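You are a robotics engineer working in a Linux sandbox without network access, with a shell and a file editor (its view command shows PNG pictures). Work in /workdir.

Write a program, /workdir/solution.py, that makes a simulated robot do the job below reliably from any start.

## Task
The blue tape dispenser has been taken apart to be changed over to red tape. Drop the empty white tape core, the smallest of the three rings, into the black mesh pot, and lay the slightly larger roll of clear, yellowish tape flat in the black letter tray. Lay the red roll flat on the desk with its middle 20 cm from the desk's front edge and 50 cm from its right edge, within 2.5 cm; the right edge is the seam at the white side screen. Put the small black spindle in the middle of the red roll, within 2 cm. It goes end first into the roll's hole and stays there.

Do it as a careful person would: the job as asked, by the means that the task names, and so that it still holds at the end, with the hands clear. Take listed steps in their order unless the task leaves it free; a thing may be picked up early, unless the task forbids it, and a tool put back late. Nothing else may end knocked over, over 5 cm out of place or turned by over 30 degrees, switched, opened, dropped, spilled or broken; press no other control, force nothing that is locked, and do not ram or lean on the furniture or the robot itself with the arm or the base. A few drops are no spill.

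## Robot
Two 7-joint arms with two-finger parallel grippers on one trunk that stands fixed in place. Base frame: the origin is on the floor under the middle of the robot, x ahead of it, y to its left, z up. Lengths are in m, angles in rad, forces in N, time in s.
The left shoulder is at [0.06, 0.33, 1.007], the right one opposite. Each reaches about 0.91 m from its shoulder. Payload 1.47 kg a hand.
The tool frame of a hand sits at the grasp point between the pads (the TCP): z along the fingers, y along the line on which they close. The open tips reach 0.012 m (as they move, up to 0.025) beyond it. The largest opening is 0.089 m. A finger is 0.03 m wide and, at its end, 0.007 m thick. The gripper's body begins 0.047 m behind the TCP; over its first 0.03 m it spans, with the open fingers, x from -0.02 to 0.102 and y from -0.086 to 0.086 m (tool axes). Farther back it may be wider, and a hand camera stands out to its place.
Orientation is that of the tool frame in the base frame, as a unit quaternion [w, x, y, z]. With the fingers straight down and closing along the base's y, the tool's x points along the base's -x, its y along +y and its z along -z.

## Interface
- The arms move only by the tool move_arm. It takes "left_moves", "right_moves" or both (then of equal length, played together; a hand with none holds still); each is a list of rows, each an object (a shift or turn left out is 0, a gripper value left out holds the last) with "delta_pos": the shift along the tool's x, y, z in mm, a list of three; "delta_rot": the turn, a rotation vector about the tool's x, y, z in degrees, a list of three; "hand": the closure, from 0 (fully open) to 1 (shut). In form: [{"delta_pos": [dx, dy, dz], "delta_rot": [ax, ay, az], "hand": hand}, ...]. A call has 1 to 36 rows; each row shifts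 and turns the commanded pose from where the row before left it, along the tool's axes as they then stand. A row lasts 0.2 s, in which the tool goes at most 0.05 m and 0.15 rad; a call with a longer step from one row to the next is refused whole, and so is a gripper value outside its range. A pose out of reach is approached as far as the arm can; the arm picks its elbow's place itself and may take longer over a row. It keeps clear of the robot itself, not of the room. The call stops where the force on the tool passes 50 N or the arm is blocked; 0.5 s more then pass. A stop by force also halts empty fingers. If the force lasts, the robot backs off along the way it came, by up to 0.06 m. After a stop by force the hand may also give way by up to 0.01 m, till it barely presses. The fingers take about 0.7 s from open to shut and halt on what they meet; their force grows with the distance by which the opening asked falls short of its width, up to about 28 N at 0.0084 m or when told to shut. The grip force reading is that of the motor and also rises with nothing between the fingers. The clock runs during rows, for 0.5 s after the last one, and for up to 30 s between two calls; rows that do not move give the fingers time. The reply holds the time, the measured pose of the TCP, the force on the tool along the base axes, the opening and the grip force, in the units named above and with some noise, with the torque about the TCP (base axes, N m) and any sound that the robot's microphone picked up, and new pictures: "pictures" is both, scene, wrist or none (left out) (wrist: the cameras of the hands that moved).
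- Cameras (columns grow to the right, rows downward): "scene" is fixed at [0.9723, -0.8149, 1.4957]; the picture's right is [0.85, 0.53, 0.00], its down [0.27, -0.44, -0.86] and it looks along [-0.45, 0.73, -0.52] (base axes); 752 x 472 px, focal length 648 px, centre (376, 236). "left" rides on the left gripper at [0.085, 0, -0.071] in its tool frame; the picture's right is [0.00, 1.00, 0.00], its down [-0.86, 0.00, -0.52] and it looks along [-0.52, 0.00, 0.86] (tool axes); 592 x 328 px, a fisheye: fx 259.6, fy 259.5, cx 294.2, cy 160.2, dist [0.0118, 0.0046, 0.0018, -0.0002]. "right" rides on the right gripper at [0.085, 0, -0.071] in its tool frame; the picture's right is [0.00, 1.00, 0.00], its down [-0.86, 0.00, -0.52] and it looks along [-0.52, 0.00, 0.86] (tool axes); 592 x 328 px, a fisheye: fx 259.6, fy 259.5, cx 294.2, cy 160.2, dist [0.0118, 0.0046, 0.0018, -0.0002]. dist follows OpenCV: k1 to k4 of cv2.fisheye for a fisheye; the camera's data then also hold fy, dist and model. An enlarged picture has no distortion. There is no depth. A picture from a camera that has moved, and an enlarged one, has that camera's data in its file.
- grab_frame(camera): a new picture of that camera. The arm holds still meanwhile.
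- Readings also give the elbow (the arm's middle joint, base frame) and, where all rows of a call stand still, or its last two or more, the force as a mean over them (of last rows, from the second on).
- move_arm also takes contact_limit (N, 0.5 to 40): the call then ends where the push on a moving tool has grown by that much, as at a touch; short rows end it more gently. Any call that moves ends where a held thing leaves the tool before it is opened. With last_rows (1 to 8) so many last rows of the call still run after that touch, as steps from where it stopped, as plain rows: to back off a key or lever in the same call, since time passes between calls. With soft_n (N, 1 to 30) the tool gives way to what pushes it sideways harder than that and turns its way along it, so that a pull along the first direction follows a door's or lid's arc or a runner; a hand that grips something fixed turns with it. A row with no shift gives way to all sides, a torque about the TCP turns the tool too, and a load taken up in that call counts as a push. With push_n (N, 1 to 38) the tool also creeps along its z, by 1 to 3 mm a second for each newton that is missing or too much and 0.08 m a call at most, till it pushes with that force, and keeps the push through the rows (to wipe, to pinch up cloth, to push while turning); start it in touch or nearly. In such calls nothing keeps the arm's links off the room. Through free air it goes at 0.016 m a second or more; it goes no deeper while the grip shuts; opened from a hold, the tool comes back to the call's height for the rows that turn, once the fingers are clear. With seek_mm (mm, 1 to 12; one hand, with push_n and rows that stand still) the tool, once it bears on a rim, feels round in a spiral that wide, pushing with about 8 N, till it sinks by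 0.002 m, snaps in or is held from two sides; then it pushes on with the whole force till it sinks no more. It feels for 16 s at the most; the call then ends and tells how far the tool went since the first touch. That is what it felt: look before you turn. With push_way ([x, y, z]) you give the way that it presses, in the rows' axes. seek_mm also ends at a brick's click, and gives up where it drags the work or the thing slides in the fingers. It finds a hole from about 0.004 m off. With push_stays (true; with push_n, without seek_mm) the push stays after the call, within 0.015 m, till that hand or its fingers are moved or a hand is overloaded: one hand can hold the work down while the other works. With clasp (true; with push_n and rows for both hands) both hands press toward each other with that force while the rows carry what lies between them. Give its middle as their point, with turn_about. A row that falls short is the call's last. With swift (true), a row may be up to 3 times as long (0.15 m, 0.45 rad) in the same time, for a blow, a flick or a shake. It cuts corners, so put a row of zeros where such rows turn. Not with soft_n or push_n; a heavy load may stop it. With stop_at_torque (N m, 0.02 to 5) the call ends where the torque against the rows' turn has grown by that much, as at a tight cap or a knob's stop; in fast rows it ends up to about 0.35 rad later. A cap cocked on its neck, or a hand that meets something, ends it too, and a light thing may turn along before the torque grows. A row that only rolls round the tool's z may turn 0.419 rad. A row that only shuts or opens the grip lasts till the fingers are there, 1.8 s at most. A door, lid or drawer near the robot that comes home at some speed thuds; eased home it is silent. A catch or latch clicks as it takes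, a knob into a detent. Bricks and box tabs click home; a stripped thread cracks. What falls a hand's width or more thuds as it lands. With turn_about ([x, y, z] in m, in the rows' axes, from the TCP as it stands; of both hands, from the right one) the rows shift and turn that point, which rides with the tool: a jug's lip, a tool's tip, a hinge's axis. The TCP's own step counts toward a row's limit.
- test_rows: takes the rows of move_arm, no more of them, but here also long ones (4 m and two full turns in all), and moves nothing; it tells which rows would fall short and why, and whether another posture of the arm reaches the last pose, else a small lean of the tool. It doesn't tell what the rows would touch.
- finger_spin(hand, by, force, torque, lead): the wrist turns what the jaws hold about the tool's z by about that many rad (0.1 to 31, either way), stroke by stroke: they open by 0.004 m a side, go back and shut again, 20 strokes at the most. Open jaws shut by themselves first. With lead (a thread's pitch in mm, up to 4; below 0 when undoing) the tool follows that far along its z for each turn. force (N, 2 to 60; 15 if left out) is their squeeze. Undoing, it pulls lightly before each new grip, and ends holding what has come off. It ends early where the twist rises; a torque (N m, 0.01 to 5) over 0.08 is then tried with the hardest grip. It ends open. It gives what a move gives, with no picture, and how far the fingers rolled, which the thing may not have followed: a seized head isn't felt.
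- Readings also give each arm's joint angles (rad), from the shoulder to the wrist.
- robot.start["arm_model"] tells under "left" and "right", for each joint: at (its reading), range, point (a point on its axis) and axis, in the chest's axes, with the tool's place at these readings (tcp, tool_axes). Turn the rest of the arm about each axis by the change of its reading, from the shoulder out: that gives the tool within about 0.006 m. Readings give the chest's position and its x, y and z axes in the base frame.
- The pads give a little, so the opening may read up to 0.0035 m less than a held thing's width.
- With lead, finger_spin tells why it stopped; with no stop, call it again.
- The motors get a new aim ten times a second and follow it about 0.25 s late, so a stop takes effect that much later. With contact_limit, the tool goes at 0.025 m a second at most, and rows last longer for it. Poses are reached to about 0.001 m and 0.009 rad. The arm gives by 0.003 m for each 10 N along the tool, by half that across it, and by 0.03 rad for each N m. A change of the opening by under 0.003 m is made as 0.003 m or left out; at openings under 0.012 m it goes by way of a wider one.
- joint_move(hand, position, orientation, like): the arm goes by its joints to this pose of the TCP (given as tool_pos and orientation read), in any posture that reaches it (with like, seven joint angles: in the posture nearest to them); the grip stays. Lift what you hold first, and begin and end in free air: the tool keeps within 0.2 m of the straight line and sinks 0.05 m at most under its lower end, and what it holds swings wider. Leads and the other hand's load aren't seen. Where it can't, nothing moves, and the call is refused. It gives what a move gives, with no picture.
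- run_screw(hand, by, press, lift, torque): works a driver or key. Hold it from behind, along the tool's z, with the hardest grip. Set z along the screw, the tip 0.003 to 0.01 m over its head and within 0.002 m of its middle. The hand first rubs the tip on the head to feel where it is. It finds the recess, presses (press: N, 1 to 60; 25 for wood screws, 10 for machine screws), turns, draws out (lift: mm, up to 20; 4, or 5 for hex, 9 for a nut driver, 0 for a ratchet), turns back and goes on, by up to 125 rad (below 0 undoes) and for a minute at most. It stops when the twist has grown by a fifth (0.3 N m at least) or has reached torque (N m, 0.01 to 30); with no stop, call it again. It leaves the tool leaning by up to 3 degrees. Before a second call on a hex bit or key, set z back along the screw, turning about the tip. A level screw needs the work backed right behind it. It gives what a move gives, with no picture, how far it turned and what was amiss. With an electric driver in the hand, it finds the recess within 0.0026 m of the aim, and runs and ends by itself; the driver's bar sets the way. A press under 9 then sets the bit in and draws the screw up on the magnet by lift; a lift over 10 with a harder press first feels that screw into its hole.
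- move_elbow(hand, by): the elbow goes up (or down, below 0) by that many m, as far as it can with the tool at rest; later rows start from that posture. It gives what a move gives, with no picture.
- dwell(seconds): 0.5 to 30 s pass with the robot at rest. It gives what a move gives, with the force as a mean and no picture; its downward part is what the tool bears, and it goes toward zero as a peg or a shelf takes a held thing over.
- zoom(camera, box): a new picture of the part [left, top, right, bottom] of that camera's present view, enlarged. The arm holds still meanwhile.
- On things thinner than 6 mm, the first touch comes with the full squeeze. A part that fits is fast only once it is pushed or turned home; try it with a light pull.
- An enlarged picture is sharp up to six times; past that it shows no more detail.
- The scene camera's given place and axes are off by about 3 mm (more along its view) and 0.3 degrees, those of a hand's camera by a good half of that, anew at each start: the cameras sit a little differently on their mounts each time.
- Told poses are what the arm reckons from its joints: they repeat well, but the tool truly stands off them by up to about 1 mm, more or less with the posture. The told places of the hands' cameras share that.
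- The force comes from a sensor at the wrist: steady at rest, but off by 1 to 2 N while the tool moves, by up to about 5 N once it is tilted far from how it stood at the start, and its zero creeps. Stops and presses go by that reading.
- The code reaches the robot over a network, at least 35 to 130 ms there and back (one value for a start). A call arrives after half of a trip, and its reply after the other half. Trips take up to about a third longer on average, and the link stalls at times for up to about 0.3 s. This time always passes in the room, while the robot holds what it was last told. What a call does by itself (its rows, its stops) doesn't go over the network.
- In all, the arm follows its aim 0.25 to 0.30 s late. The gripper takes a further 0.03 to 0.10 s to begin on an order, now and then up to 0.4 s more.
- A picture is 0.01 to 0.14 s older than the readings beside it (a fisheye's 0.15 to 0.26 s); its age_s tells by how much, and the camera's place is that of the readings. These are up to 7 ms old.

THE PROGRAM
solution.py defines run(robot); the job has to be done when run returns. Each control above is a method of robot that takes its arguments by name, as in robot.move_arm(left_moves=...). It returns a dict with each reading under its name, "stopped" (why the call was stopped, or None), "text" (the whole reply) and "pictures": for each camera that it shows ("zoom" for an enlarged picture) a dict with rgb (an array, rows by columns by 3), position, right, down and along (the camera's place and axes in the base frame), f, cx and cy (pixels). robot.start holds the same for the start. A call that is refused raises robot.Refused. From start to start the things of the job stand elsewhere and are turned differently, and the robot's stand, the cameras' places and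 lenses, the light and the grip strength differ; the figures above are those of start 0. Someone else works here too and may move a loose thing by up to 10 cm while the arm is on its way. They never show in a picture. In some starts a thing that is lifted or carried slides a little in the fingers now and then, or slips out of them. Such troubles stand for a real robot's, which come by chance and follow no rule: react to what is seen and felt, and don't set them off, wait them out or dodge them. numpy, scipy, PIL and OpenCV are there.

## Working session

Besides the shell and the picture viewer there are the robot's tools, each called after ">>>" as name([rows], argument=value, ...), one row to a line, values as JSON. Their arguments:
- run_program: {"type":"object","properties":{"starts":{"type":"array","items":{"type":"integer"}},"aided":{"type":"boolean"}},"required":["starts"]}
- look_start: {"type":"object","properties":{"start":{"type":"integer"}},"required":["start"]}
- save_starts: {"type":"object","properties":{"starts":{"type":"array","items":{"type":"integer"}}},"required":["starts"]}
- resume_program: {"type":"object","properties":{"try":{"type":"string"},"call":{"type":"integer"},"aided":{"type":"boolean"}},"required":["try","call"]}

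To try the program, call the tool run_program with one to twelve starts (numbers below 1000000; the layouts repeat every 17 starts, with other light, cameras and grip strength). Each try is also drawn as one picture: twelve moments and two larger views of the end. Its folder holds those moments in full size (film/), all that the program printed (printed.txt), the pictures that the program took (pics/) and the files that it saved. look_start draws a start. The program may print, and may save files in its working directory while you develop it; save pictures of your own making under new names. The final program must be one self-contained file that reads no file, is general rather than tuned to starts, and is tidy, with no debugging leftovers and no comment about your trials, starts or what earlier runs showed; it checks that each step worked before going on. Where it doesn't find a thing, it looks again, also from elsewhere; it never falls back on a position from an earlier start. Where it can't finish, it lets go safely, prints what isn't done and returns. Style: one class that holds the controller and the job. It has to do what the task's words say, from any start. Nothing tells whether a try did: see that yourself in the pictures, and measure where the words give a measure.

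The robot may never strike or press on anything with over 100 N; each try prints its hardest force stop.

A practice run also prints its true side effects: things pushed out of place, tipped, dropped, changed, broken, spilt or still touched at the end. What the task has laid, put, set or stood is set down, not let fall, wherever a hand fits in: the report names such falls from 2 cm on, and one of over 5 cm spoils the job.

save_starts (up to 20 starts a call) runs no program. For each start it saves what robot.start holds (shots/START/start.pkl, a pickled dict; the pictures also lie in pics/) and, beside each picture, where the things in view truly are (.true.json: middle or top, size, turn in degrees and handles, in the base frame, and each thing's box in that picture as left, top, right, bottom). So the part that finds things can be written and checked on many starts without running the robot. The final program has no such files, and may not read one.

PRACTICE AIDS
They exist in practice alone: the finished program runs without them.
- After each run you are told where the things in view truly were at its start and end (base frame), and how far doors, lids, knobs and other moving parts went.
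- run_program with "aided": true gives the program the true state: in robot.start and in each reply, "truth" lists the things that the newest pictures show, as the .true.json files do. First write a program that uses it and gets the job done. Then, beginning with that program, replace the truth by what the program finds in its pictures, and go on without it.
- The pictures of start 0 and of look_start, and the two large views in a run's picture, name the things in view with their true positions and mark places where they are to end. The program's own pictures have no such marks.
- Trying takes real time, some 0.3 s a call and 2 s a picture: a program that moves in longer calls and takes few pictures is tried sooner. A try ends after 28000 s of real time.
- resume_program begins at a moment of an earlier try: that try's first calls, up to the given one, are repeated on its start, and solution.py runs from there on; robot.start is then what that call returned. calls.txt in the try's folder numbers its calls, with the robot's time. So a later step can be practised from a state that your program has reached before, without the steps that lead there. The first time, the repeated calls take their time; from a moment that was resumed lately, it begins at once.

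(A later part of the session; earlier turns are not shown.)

>>> run_program(starts=[8000,8001,8002,8003,8004,8005,8006,8007,8008,8009,8010,8011])

```text
start 8000: the program ran to its end; ended at 259 s after 143 calls; force stops 0; side effects: none; picture: runs/029_start8000/film.png
truly, at the start (base frame, m): empty tape core middle [0.449, 0.214, 0.756], turned 78.0 degrees; pen pot middle [0.653, 0.582, 0.799], turned -14.0 degrees; clear tape roll middle [0.801, -0.022, 0.756], turned -90.0 degrees; letter tray middle [0.574, -0.167, 0.782], turned -178.0 degrees; red marking tape middle [0.68, 0.341, 0.756], turned -46.0 degrees; middle desk top [0.69, 0.13, 0.75], turned -90.0 degrees; tape spindle middle [0.68, 0.153, 0.765], turned 14.0 degrees; eraser middle [0.54, 0.53, 0.756], turned -90.0 degrees
truly, at the end (base frame, m): empty tape core middle [0.652, 0.582, 0.76], turned 42.0 degrees; pen pot middle [0.653, 0.582, 0.799], turned -14.0 degrees; clear tape roll middle [0.573, -0.167, 0.76], turned -116.0 degrees; letter tray middle [0.574, -0.167, 0.782], turned -178.0 degrees; red marking tape middle [0.597, 0.088, 0.756], turned -101.0 degrees; middle desk top [0.69, 0.13, 0.75], turned -90.0 degrees; tape spindle middle [0.597, 0.088, 0.765], turned -2.0 degrees; stapler arm middle [0.531, -0.601, 0.791], turned to -0.0 degrees (shut 0.0, open 9.0); eraser middle [0.54, 0.53, 0.756], turned -90.0 degrees; stapler middle [0.53, -0.6, 0.766], turned -20.0 degrees
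truly, parts that move: stapler arm turns from 0 (shut) to 9 (open) degrees: -0 at the start, -0 to -0 on the way, -0 at the end; front right aerial turns from 0 (shut) to -75 (open) degrees: -16.2 at the start, -16.2 to -16.2 on the way, -16.2 at the end; pairing button slides from 0 (shut) to 2 (open) mm: -0 at the start, -0 to -0 on the way, -0 at the end; wi-fi button slides from 0 (shut) to 2 (open) mm: -0 at the start, -0 to -0 on the way, -0 at the end; right aerial turns from 0 (shut) to -75 (open) degrees: -5.1 at the start, -5.1 to -5.1 on the way, -5.1 at the end; router power button slides from 0 (shut) to 2 (open) mm: -0 at the start, -0 to -0 on the way, -0 at the end; tape end slides from 0 (shut) to 90 (open) mm: 0 at the start, 0 to 0 on the way, 0 at the end; cable flap turns from 0 (shut) to 100 (open) degrees: 27 at the start, 27 to 27 on the way, 27 at the end
All four steps are done.

start 8001: the program ran to its end; ended at 252 s after 143 calls; force stops 0; side effects: none; picture: runs/029_start8001/film.png
truly, at the start (base frame, m): empty tape core middle [0.444, 0.195, 0.756], turned -91.0 degrees; pen pot middle [0.564, 0.335, 0.799], turned 17.0 degrees; clear tape roll middle [0.801, -0.022, 0.756], turned -90.0 degrees; letter tray middle [0.64, -0.2, 0.782], turned -90.0 degrees; red marking tape middle [0.492, 0.063, 0.756], turned 35.0 degrees; middle desk top [0.69, 0.13, 0.75], turned -90.0 degrees; tape spindle middle [0.739, 0.199, 0.765], turned -14.0 degrees
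truly, at the end (base frame, m): empty tape core middle [0.563, 0.335, 0.76], turned -71.0 degrees; pen pot middle [0.564, 0.335, 0.799], turned 17.0 degrees; clear tape roll middle [0.642, -0.198, 0.76], turned -49.0 degrees; letter tray middle [0.64, -0.2, 0.782], turned -90.0 degrees; red marking tape middle [0.602, 0.088, 0.756], turned 43.0 degrees; middle desk top [0.69, 0.13, 0.75], turned -90.0 degrees; tape spindle middle [0.603, 0.088, 0.765], turned -27.0 degrees; stapler arm middle [0.531, -0.601, 0.791], turned to -0.0 degrees (shut 0.0, open 9.0); eraser middle [0.54, 0.53, 0.756], turned -90.0 degrees; stapler middle [0.53, -0.6, 0.766], turned -20.0 degrees
truly, parts that move: stapler arm turns from 0 (shut) to 9 (open) degrees: -0 at the start, -0 to -0 on the way, -0 at the end; front right aerial turns from 0 (shut) to -75 (open) degrees: -16.2 at the start, -16.2 to -16.2 on the way, -16.2 at the end; pairing button slides from 0 (shut) to 2 (open) mm: -0 at the start, -0 to -0 on the way, -0 at the end; wi-fi button slides from 0 (shut) to 2 (open) mm: -0 at the start, -0 to -0 on the way, -0 at the end; right aerial turns from 0 (shut) to -75 (open) degrees: -5.1 at the start, -5.1 to -5.1 on the way, -5.1 at the end; router power button slides from 0 (shut) to 2 (open) mm: -0 at the start, -0 to -0 on the way, -0 at the end; tape end slides from 0 (shut) to 90 (open) mm: 0 at the start, 0 to 0 on the way, -0 at the end; cable flap turns from 0 (shut) to 100 (open) degrees: 27 at the start, 27 to 27 on the way, 27 at the end
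All four steps are done.

start 8002: the program ran to its end; ended at 259 s after 140 calls; force stops 0; side effects: none; picture: runs/029_start8002/film.png
truly, at the start (base frame, m): empty tape core middle [0.426, 0.094, 0.756], turned -155.0 degrees; pen pot middle [0.681, 0.56, 0.799], turned -43.0 degrees; clear tape roll middle [0.751, -0.022, 0.756], turned -90.0 degrees; letter tray middle [0.485, -0.186, 0.782], turned 85.0 degrees; red marking tape middle [0.471, 0.166, 0.756], turned 94.0 degrees; middle desk top [0.64, 0.13, 0.75], turned -90.0 degrees; tape spindle middle [0.607, 0.066, 0.765], turned 4.0 degrees
truly, at the end (base frame, m): empty tape core middle [0.682, 0.562, 0.76], turned -89.0 degrees; pen pot middle [0.681, 0.56, 0.799], turned -43.0 degrees; clear tape roll middle [0.485, -0.184, 0.76], turned -75.0 degrees; letter tray middle [0.485, -0.186, 0.782], turned 85.0 degrees; red marking tape middle [0.549, 0.087, 0.756], turned 89.0 degrees; middle desk top [0.64, 0.13, 0.75], turned -90.0 degrees; tape spindle middle [0.549, 0.087, 0.765], turned 27.0 degrees; stapler arm middle [0.481, -0.601, 0.791], turned to -0.0 degrees (shut 0.0, open 9.0); eraser middle [0.49, 0.53, 0.756], turned -90.0 degrees; stapler middle [0.48, -0.6, 0.766], turned -20.0 degrees; pen middle [0.58, -0.7, 0.755], turned -65.0 degrees; highlighter middle [0.64, -0.6, 0.759], turned -10.0 degrees
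truly, parts that move: stapler arm turns from 0 (shut) to 9 (open) degrees: -0 at the start, -0 to -0 on the way, -0 at the end; front right aerial turns from 0 (shut) to -75 (open) degrees: -16.2 at the start, -16.2 to -16.2 on the way, -16.2 at the end; pairing button slides from 0 (shut) to 2 (open) mm: -0 at the start, -0 to -0 on the way, -0 at the end; wi-fi button slides from 0 (shut) to 2 (open) mm: -0 at the start, -0 to -0 on the way, -0 at the end; right aerial turns from 0 (shut) to -75 (open) degrees: -5.1 at the start, -5.1 to -5.1 on the way, -5.1 at the end; router power button slides from 0 (shut) to 2 (open) mm: -0 at the start, -0 to -0 on the way, -0 at the end; tape end slides from 0 (shut) to 90 (open) mm: 0 at the start, 0 to 0 on the way, 0 at the end; cable flap turns from 0 (shut) to 100 (open) degrees: 27 at the start, 27 to 27 on the way, 27 at the end
All four steps are done.

start 8003: the program ran to its end; ended at 277 s after 145 calls; force stops 0; side effects: none; picture: runs/029_start8003/film.png
truly, at the start (base frame, m): empty tape core middle [0.654, -0.102, 0.756], turned -45.0 degrees; pen pot middle [0.611, 0.159, 0.799], turned -56.0 degrees; clear tape roll middle [0.801, -0.122, 0.756], turned -90.0 degrees; letter tray middle [0.64, -0.3, 0.782], turned -90.0 degrees; red marking tape middle [0.724, 0.285, 0.756], turned 36.0 degrees; middle desk top [0.69, 0.03, 0.75], turned -90.0 degrees; tape spindle middle [0.681, -0.016, 0.765], turned -31.0 degrees
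truly, at the end (base frame, m): empty tape core middle [0.609, 0.159, 0.76], turned -9.0 degrees; pen pot middle [0.611, 0.159, 0.799], turned -56.0 degrees; clear tape roll middle [0.641, -0.3, 0.76], turned -42.0 degrees; letter tray middle [0.64, -0.3, 0.782], turned -90.0 degrees; red marking tape middle [0.601, -0.011, 0.756], turned 7.0 degrees; middle desk top [0.69, 0.03, 0.75], turned -90.0 degrees; tape spindle middle [0.601, -0.011, 0.765], turned -33.0 degrees; eraser middle [0.54, 0.43, 0.756], turned -90.0 degrees; stapler arm middle [0.531, -0.7, 0.791], turned to -0.0 degrees (shut 0.0, open 9.0); stapler middle [0.53, -0.7, 0.766], turned -20.0 degrees
truly, parts that move: stapler arm turns from 0 (shut) to 9 (open) degrees: -0 at the start, -0 to -0 on the way, -0 at the end; front right aerial turns from 0 (shut) to -75 (open) degrees: -16.2 at the start, -16.2 to -16.2 on the way, -16.2 at the end; wi-fi button slides from 0 (shut) to 2 (open) mm: -0 at the start, -0 to -0 on the way, -0 at the end; pairing button slides from 0 (shut) to 2 (open) mm: -0 at the start, -0 to -0 on the way, -0 at the end; router power button slides from 0 (shut) to 2 (open) mm: -0 at the start, -0 to -0 on the way, -0 at the end; right aerial turns from 0 (shut) to -75 (open) degrees: -5.1 at the start, -5.1 to -5.1 on the way, -5.1 at the end; cable flap turns from 0 (shut) to 100 (open) degrees: 27 at the start, 27 to 27 on the way, 27 at the end; tape end slides from 0 (shut) to 90 (open) mm: 0 at the start, 0 to 0 on the way, 0 at the end
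All four steps are done.

start 8004: the program ran to its end; ended at 274 s after 146 calls; force stops 0; side effects: none; picture: runs/029_start8004/film.png
truly, at the start (base frame, m): empty tape core middle [0.391, -0.023, 0.756], turned -23.0 degrees; pen pot middle [0.438, 0.204, 0.799], turned -95.0 degrees; clear tape roll middle [0.751, -0.072, 0.756], turned -90.0 degrees; letter tray middle [0.531, -0.26, 0.782], turned 88.0 degrees; red marking tape middle [0.709, 0.211, 0.756], turned -94.0 degrees; middle desk top [0.64, 0.08, 0.75], turned -90.0 degrees; tape spindle middle [0.664, 0.113, 0.765], turned 91.0 degrees
truly, at the end (base frame, m): empty tape core middle [0.438, 0.205, 0.76], turned -7.0 degrees; pen pot middle [0.438, 0.204, 0.799], turned -95.0 degrees; clear tape roll middle [0.532, -0.259, 0.76], turned -102.0 degrees; letter tray middle [0.531, -0.26, 0.782], turned 88.0 degrees; red marking tape middle [0.553, 0.04, 0.756], turned -115.0 degrees; middle desk top [0.64, 0.08, 0.75], turned -90.0 degrees; tape spindle middle [0.553, 0.04, 0.765], turned 81.0 degrees; stapler arm middle [0.481, -0.651, 0.791], turned to -0.0 degrees (shut 0.0, open 9.0); eraser middle [0.49, 0.48, 0.756], turned -90.0 degrees; stapler middle [0.48, -0.65, 0.766], turned -20.0 degrees; highlighter middle [0.64, -0.65, 0.759], turned -10.0 degrees
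truly, parts that move: stapler arm turns from 0 (shut) to 9 (open) degrees: -0 at the start, -0 to -0 on the way, -0 at the end; front right aerial turns from 0 (shut) to -75 (open) degrees: -16.2 at the start, -16.2 to -16.2 on the way, -16.2 at the end; pairing button slides from 0 (shut) to 2 (open) mm: -0 at the start, -0 to -0 on the way, -0 at the end; wi-fi button slides from 0 (shut) to 2 (open) mm: -0 at the start, -0 to -0 on the way, -0 at the end; right aerial turns from 0 (shut) to -75 (open) degrees: -5.1 at the start, -5.1 to -5.1 on the way, -5.1 at the end; router power button slides from 0 (shut) to 2 (open) mm: -0 at the start, -0 to -0 on the way, -0 at the end; cable flap turns from 0 (shut) to 100 (open) degrees: 27 at the start, 27 to 27 on the way, 27 at the end; tape end slides from 0 (shut) to 90 (open) mm: 0 at the start, 0 to 0 on the way, -0 at the end
All four steps are done.

start 8005: the program ran to its end; ended at 258 s after 141 calls; force stops 0; side effects: none; picture: runs/029_start8005/film.png
truly, at the start (base frame, m): empty tape core middle [0.475, 0.007, 0.756], turned -82.0 degrees; pen pot middle [0.551, 0.272, 0.799], turned 170.0 degrees; clear tape roll middle [0.801, -0.072, 0.756], turned -90.0 degrees; letter tray middle [0.64, -0.25, 0.782], turned -90.0 degrees; red marking tape middle [0.437, 0.295, 0.756], turned 49.0 degrees; middle desk top [0.69, 0.08, 0.75], turned -90.0 degrees; tape spindle middle [0.43, 0.128, 0.765], turned 122.0 degrees
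truly, at the end (base frame, m): empty tape core middle [0.55, 0.271, 0.76], turned -52.0 degrees; pen pot middle [0.551, 0.272, 0.799], turned 170.0 degrees; clear tape roll middle [0.641, -0.251, 0.76], turned -57.0 degrees; letter tray middle [0.64, -0.25, 0.782], turned -90.0 degrees; red marking tape middle [0.602, 0.04, 0.756], turned -21.0 degrees; middle desk top [0.69, 0.08, 0.75], turned -90.0 degrees; tape spindle middle [0.602, 0.04, 0.765], turned 145.0 degrees; stapler arm middle [0.531, -0.65, 0.791], turned to -0.0 degrees (shut 0.0, open 9.0); eraser middle [0.54, 0.48, 0.756], turned -90.0 degrees; stapler middle [0.53, -0.65, 0.766], turned -20.0 degrees
truly, parts that move: stapler arm turns from 0 (shut) to 9 (open) degrees: -0 at the start, -0 to -0 on the way, -0 at the end; front right aerial turns from 0 (shut) to -75 (open) degrees: -16.2 at the start, -16.2 to -16.2 on the way, -16.2 at the end; pairing button slides from 0 (shut) to 2 (open) mm: -0 at the start, -0 to -0 on the way, -0 at the end; wi-fi button slides from 0 (shut) to 2 (open) mm: -0 at the start, -0 to -0 on the way, -0 at the end; router power button slides from 0 (shut) to 2 (open) mm: -0 at the start, -0 to -0 on the way, -0 at the end; right aerial turns from 0 (shut) to -75 (open) degrees: -5.1 at the start, -5.1 to -5.1 on the way, -5.1 at the end; cable flap turns from 0 (shut) to 100 (open) degrees: 27 at the start, 27 to 27 on the way, 27 at the end; socket switch turns from -9 (shut) to 9 (open) degrees: 9 at the start, 9 to 9 on the way, 9 at the end
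All four steps are done.

start 8006: the program ran to its end; ended at 257 s after 143 calls; force stops 0; side effects: none; picture: runs/029_start8006/film.png
truly, at the start (base frame, m): empty tape core middle [0.458, -0.047, 0.756], turned -162.0 degrees; pen pot middle [0.57, 0.295, 0.799], turned 141.0 degrees; clear tape roll middle [0.801, -0.072, 0.756], turned -90.0 degrees; letter tray middle [0.559, -0.305, 0.782], turned -96.0 degrees; red marking tape middle [0.746, 0.247, 0.756], turned 5.0 degrees; middle desk top [0.69, 0.08, 0.75], turned -90.0 degrees; tape spindle middle [0.476, 0.082, 0.765], turned 34.0 degrees
truly, at the end (base frame, m): empty tape core middle [0.569, 0.296, 0.76], turned -119.0 degrees; pen pot middle [0.57, 0.295, 0.799], turned 141.0 degrees; clear tape roll middle [0.558, -0.306, 0.76], turned -106.0 degrees; letter tray middle [0.559, -0.305, 0.782], turned -96.0 degrees; red marking tape middle [0.601, 0.039, 0.756], turned -16.0 degrees; middle desk top [0.69, 0.08, 0.75], turned -90.0 degrees; tape spindle middle [0.601, 0.039, 0.765], turned 27.0 degrees; stapler arm middle [0.531, -0.651, 0.791], turned to -0.0 degrees (shut 0.0, open 9.0); eraser middle [0.54, 0.48, 0.756], turned -90.0 degrees; stapler middle [0.53, -0.65, 0.766], turned -20.0 degrees
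truly, parts that move: stapler arm turns from 0 (shut) to 9 (open) degrees: -0 at the start, -0 to -0 on the way, -0 at the end; front right aerial turns from 0 (shut) to -75 (open) degrees: -16.2 at the start, -16.2 to -16.2 on the way, -16.2 at the end; pairing button slides from 0 (shut) to 2 (open) mm: -0 at the start, -0 to -0 on the way, -0 at the end; wi-fi button slides from 0 (shut) to 2 (open) mm: -0 at the start, -0 to -0 on the way, -0 at the end; router power button slides from 0 (shut) to 2 (open) mm: -0 at the start, -0 to -0 on the way, -0 at the end; right aerial turns from 0 (shut) to -75 (open) degrees: -5.1 at the start, -5.1 to -5.1 on the way, -5.1 at the end; cable flap turns from 0 (shut) to 100 (open) degrees: 27 at the start, 27 to 27 on the way, 27 at the end; tape end slides from 0 (shut) to 90 (open) mm: 0 at the start, 0 to 0 on the way, -0 at the end
All four steps are done.

start 8007: the program ran to its end; ended at 270 s after 142 calls; force stops 0; side effects: none; picture: runs/029_start8007/film.png
truly, at the start (base frame, m): empty tape core middle [0.672, -0.045, 0.756], turned -118.0 degrees; pen pot middle [0.558, 0.278, 0.799], turned -166.0 degrees; clear tape roll middle [0.801, -0.072, 0.756], turned -90.0 degrees; letter tray middle [0.6, -0.261, 0.782], turned 177.0 degrees; red marking tape middle [0.426, 0.13, 0.756], turned 119.0 degrees; middle desk top [0.69, 0.08, 0.75], turned -90.0 degrees; tape spindle middle [0.512, 0.033, 0.765], turned 94.0 degrees
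truly, at the end (base frame, m): empty tape core middle [0.557, 0.279, 0.76], turned -48.0 degrees; pen pot middle [0.558, 0.278, 0.799], turned -166.0 degrees; clear tape roll middle [0.6, -0.26, 0.76], turned -102.0 degrees; letter tray middle [0.6, -0.261, 0.782], turned 177.0 degrees; red marking tape middle [0.599, 0.036, 0.756], turned 117.0 degrees; middle desk top [0.69, 0.08, 0.75], turned -90.0 degrees; tape spindle middle [0.599, 0.036, 0.765], turned 89.0 degrees; stapler arm middle [0.531, -0.65, 0.791], turned to -0.0 degrees (shut 0.0, open 9.0); eraser middle [0.54, 0.48, 0.756], turned -90.0 degrees; stapler middle [0.53, -0.65, 0.766], turned -20.0 degrees
truly, parts that move: stapler arm turns from 0 (shut) to 9 (open) degrees: -0 at the start, -0 to -0 on the way, -0 at the end; front right aerial turns from 0 (shut) to -75 (open) degrees: -16.2 at the start, -16.2 to -16.2 on the way, -16.2 at the end; pairing button slides from 0 (shut) to 2 (open) mm: -0 at the start, -0 to -0 on the way, -0 at the end; wi-fi button slides from 0 (shut) to 2 (open) mm: -0 at the start, -0 to -0 on the way, -0 at the end; router power button slides from 0 (shut) to 2 (open) mm: -0 at the start, -0 to -0 on the way, -0 at the end; right aerial turns from 0 (shut) to -75 (open) degrees: -5.1 at the start, -5.1 to -5.1 on the way, -5.1 at the end; cable flap turns from 0 (shut) to 100 (open) degrees: 27 at the start, 27 to 27 on the way, 27 at the end; tape end slides from 0 (shut) to 90 (open) mm: 0 at the start, 0 to 0 on the way, 0 at the end
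All four steps are done.

start 8008: the program ran to its end; ended at 258 s after 141 calls; force stops 0; side effects: none; picture: runs/029_start8008/film.png
truly, at the start (base frame, m): empty tape core middle [0.637, -0.012, 0.756], turned -167.0 degrees; pen pot middle [0.477, 0.254, 0.799], turned 171.0 degrees; clear tape roll middle [0.801, -0.122, 0.756], turned -90.0 degrees; letter tray middle [0.539, -0.343, 0.782], turned 20.0 degrees; red marking tape middle [0.727, 0.137, 0.756], turned -128.0 degrees; middle desk top [0.69, 0.03, 0.75], turned -90.0 degrees; tape spindle middle [0.523, 0.178, 0.765], turned 48.0 degrees
truly, at the end (base frame, m): empty tape core middle [0.477, 0.255, 0.76], turned -144.0 degrees; pen pot middle [0.477, 0.254, 0.799], turned 171.0 degrees; clear tape roll middle [0.538, -0.341, 0.76], turned -102.0 degrees; letter tray middle [0.539, -0.343, 0.782], turned 20.0 degrees; red marking tape middle [0.599, -0.012, 0.756], turned -144.0 degrees; middle desk top [0.69, 0.03, 0.75], turned -90.0 degrees; tape spindle middle [0.599, -0.012, 0.765], turned 83.0 degrees; eraser middle [0.54, 0.43, 0.756], turned -90.0 degrees; stapler arm middle [0.531, -0.7, 0.791], turned to -0.0 degrees (shut 0.0, open 9.0); stapler middle [0.53, -0.7, 0.766], turned -20.0 degrees
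truly, parts that move: stapler arm turns from 0 (shut) to 9 (open) degrees: -0 at the start, -0 to -0 on the way, -0 at the end; front right aerial turns from 0 (shut) to -75 (open) degrees: -16.2 at the start, -16.2 to -16.2 on the way, -16.2 at the end; wi-fi button slides from 0 (shut) to 2 (open) mm: -0 at the start, -0 to -0 on the way, -0 at the end; pairing button slides from 0 (shut) to 2 (open) mm: -0 at the start, -0 to -0 on the way, -0 at the end; router power button slides from 0 (shut) to 2 (open) mm: -0 at the start, -0 to -0 on the way, -0 at the end; right aerial turns from 0 (shut) to -75 (open) degrees: -5.1 at the start, -5.1 to -5.1 on the way, -5.1 at the end; cable flap turns from 0 (shut) to 100 (open) degrees: 27 at the start, 27 to 27 on the way, 27 at the end; tape end slides from 0 (shut) to 90 (open) mm: 0 at the start, 0 to 0 on the way, 0 at the end
All four steps are done.

start 8009: the program ran to its end; ended at 266 s after 141 calls; force stops 0; side effects: none; picture: runs/029_start8009/film.png
truly, at the start (base frame, m): empty tape core middle [0.696, -0.011, 0.756], turned 91.0 degrees; pen pot middle [0.598, 0.441, 0.799], turned -67.0 degrees; clear tape roll middle [0.751, -0.072, 0.756], turned -90.0 degrees; letter tray middle [0.458, -0.238, 0.782], turned 4.0 degrees; red marking tape middle [0.558, 0.21, 0.756], turned 141.0 degrees; middle desk top [0.64, 0.08, 0.75], turned -90.0 degrees; tape spindle middle [0.621, 0.103, 0.765], turned -16.0 degrees; eraser middle [0.49, 0.48, 0.756], turned -90.0 degrees
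truly, at the end (base frame, m): empty tape core middle [0.597, 0.443, 0.76], turned 128.0 degrees; pen pot middle [0.598, 0.441, 0.799], turned -67.0 degrees; clear tape roll middle [0.457, -0.235, 0.76], turned -101.0 degrees; letter tray middle [0.458, -0.238, 0.782], turned 4.0 degrees; red marking tape middle [0.55, 0.039, 0.756], turned 115.0 degrees; middle desk top [0.64, 0.08, 0.75], turned -90.0 degrees; tape spindle middle [0.55, 0.039, 0.765], turned -45.0 degrees; stapler arm middle [0.481, -0.651, 0.791], turned to -0.0 degrees (shut 0.0, open 9.0); eraser middle [0.49, 0.48, 0.756], turned -90.0 degrees; stapler middle [0.48, -0.65, 0.766], turned -20.0 degrees; highlighter middle [0.64, -0.65, 0.759], turned -10.0 degrees
truly, parts that move: stapler arm turns from 0 (shut) to 9 (open) degrees: -0 at the start, -0 to -0 on the way, -0 at the end; front right aerial turns from 0 (shut) to -75 (open) degrees: -16.2 at the start, -16.2 to -16.2 on the way, -16.2 at the end; pairing button slides from 0 (shut) to 2 (open) mm: -0 at the start, -0 to -0 on the way, -0 at the end; wi-fi button slides from 0 (shut) to 2 (open) mm: -0 at the start, -0 to -0 on the way, -0 at the end; right aerial turns from 0 (shut) to -75 (open) degrees: -5.1 at the start, -5.1 to -5.1 on the way, -5.1 at the end; router power button slides from 0 (shut) to 2 (open) mm: -0 at the start, -0 to -0 on the way, -0 at the end; cable flap turns from 0 (shut) to 100 (open) degrees: 27 at the start, 27 to 27 on the way, 27 at the end; tape end slides from 0 (shut) to 90 (open) mm: 0 at the start, 0 to 0 on the way, 0 at the end
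All four steps are done.

start 8010: the program ran to its end; ended at 267 s after 143 calls; force stops 0; side effects: none; picture: runs/029_start8010/film.png
truly, at the start (base frame, m): empty tape core middle [0.728, 0.085, 0.756], turned -21.0 degrees; pen pot middle [0.686, 0.48, 0.799], turned -129.0 degrees; clear tape roll middle [0.801, -0.022, 0.756], turned -90.0 degrees; letter tray middle [0.537, -0.161, 0.782], turned -16.0 degrees; red marking tape middle [0.682, 0.384, 0.756], turned -2.0 degrees; middle desk top [0.69, 0.13, 0.75], turned -90.0 degrees; tape spindle middle [0.497, 0.125, 0.765], turned 119.0 degrees; eraser middle [0.54, 0.53, 0.756], turned -90.0 degrees
truly, at the end (base frame, m): empty tape core middle [0.686, 0.478, 0.76], turned -15.0 degrees; pen pot middle [0.686, 0.48, 0.799], turned -129.0 degrees; clear tape roll middle [0.537, -0.16, 0.76], turned -113.0 degrees; letter tray middle [0.537, -0.161, 0.782], turned -16.0 degrees; red marking tape middle [0.6, 0.091, 0.756], turned -111.0 degrees; middle desk top [0.69, 0.13, 0.75], turned -90.0 degrees; tape spindle middle [0.6, 0.091, 0.765], turned 101.0 degrees; stapler arm middle [0.531, -0.601, 0.791], turned to -0.0 degrees (shut 0.0, open 9.0); eraser middle [0.54, 0.53, 0.756], turned -90.0 degrees; stapler middle [0.53, -0.6, 0.766], turned -20.0 degrees
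truly, parts that move: stapler arm turns from 0 (shut) to 9 (open) degrees: -0 at the start, -0 to -0 on the way, -0 at the end; front right aerial turns from 0 (shut) to -75 (open) degrees: -16.2 at the start, -16.2 to -16.2 on the way, -16.2 at the end; pairing button slides from 0 (shut) to 2 (open) mm: -0 at the start, -0 to -0 on the way, -0 at the end; wi-fi button slides from 0 (shut) to 2 (open) mm: -0 at the start, -0 to -0 on the way, -0 at the end; right aerial turns from 0 (shut) to -75 (open) degrees: -5.1 at the start, -5.1 to -5.1 on the way, -5.1 at the end; router power button slides from 0 (shut) to 2 (open) mm: -0 at the start, -0 to -0 on the way, -0 at the end; tape end slides from 0 (shut) to 90 (open) mm: 0 at the start, 0 to 0 on the way, 0 at the end; cable flap turns from 0 (shut) to 100 (open) degrees: 27 at the start, 27 to 27 on the way, 27 at the end
All four steps are done.

start 8011: the program ran to its end; ended at 259 s after 141 calls; force stops 0; side effects: none; picture: runs/029_start8011/film.png
truly, at the start (base frame, m): empty tape core middle [0.654, 0.096, 0.756], turned 98.0 degrees; pen pot middle [0.715, 0.454, 0.799], turned 45.0 degrees; clear tape roll middle [0.801, -0.072, 0.756], turned -90.0 degrees; letter tray middle [0.585, -0.286, 0.782], turned 82.0 degrees; red marking tape middle [0.509, -0.018, 0.756], turned 180.0 degrees; middle desk top [0.69, 0.08, 0.75], turned -90.0 degrees; tape spindle middle [0.47, 0.1, 0.765], turned 17.0 degrees; eraser middle [0.54, 0.48, 0.756], turned -90.0 degrees
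truly, at the end (base frame, m): empty tape core middle [0.715, 0.454, 0.76], turned 125.0 degrees; pen pot middle [0.715, 0.454, 0.799], turned 45.0 degrees; clear tape roll middle [0.585, -0.286, 0.76], turned -104.0 degrees; letter tray middle [0.585, -0.286, 0.782], turned 82.0 degrees; red marking tape middle [0.601, 0.038, 0.756], turned -171.0 degrees; middle desk top [0.69, 0.08, 0.75], turned -90.0 degrees; tape spindle middle [0.601, 0.038, 0.765], turned 28.0 degrees; stapler arm middle [0.531, -0.65, 0.791], turned to -0.0 degrees (shut 0.0, open 9.0); eraser middle [0.54, 0.48, 0.756], turned -90.0 degrees; stapler middle [0.53, -0.65, 0.766], turned -20.0 degrees
truly, parts that move: stapler arm turns from 0 (shut) to 9 (open) degrees: -0 at the start, -0 to -0 on the way, -0 at the end; front right aerial turns from 0 (shut) to -75 (open) degrees: -16.2 at the start, -16.2 to -16.2 on the way, -16.2 at the end; pairing button slides from 0 (shut) to 2 (open) mm: -0 at the start, -0 to -0 on the way, -0 at the end; wi-fi button slides from 0 (shut) to 2 (open) mm: -0 at the start, -0 to -0 on the way, -0 at the end; router power button slides from 0 (shut) to 2 (open) mm: -0 at the start, -0 to -0 on the way, -0 at the end; right aerial turns from 0 (shut) to -75 (open) degrees: -5.1 at the start, -5.1 to -5.1 on the way, -5.1 at the end; tape end slides from 0 (shut) to 90 (open) mm: 0 at the start, 0 to 0 on the way, 0 at the end; cable flap turns from 0 (shut) to 100 (open) degrees: 27 at the start, 27 to 27 on the way, 27 at the end
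All four steps are done.
```

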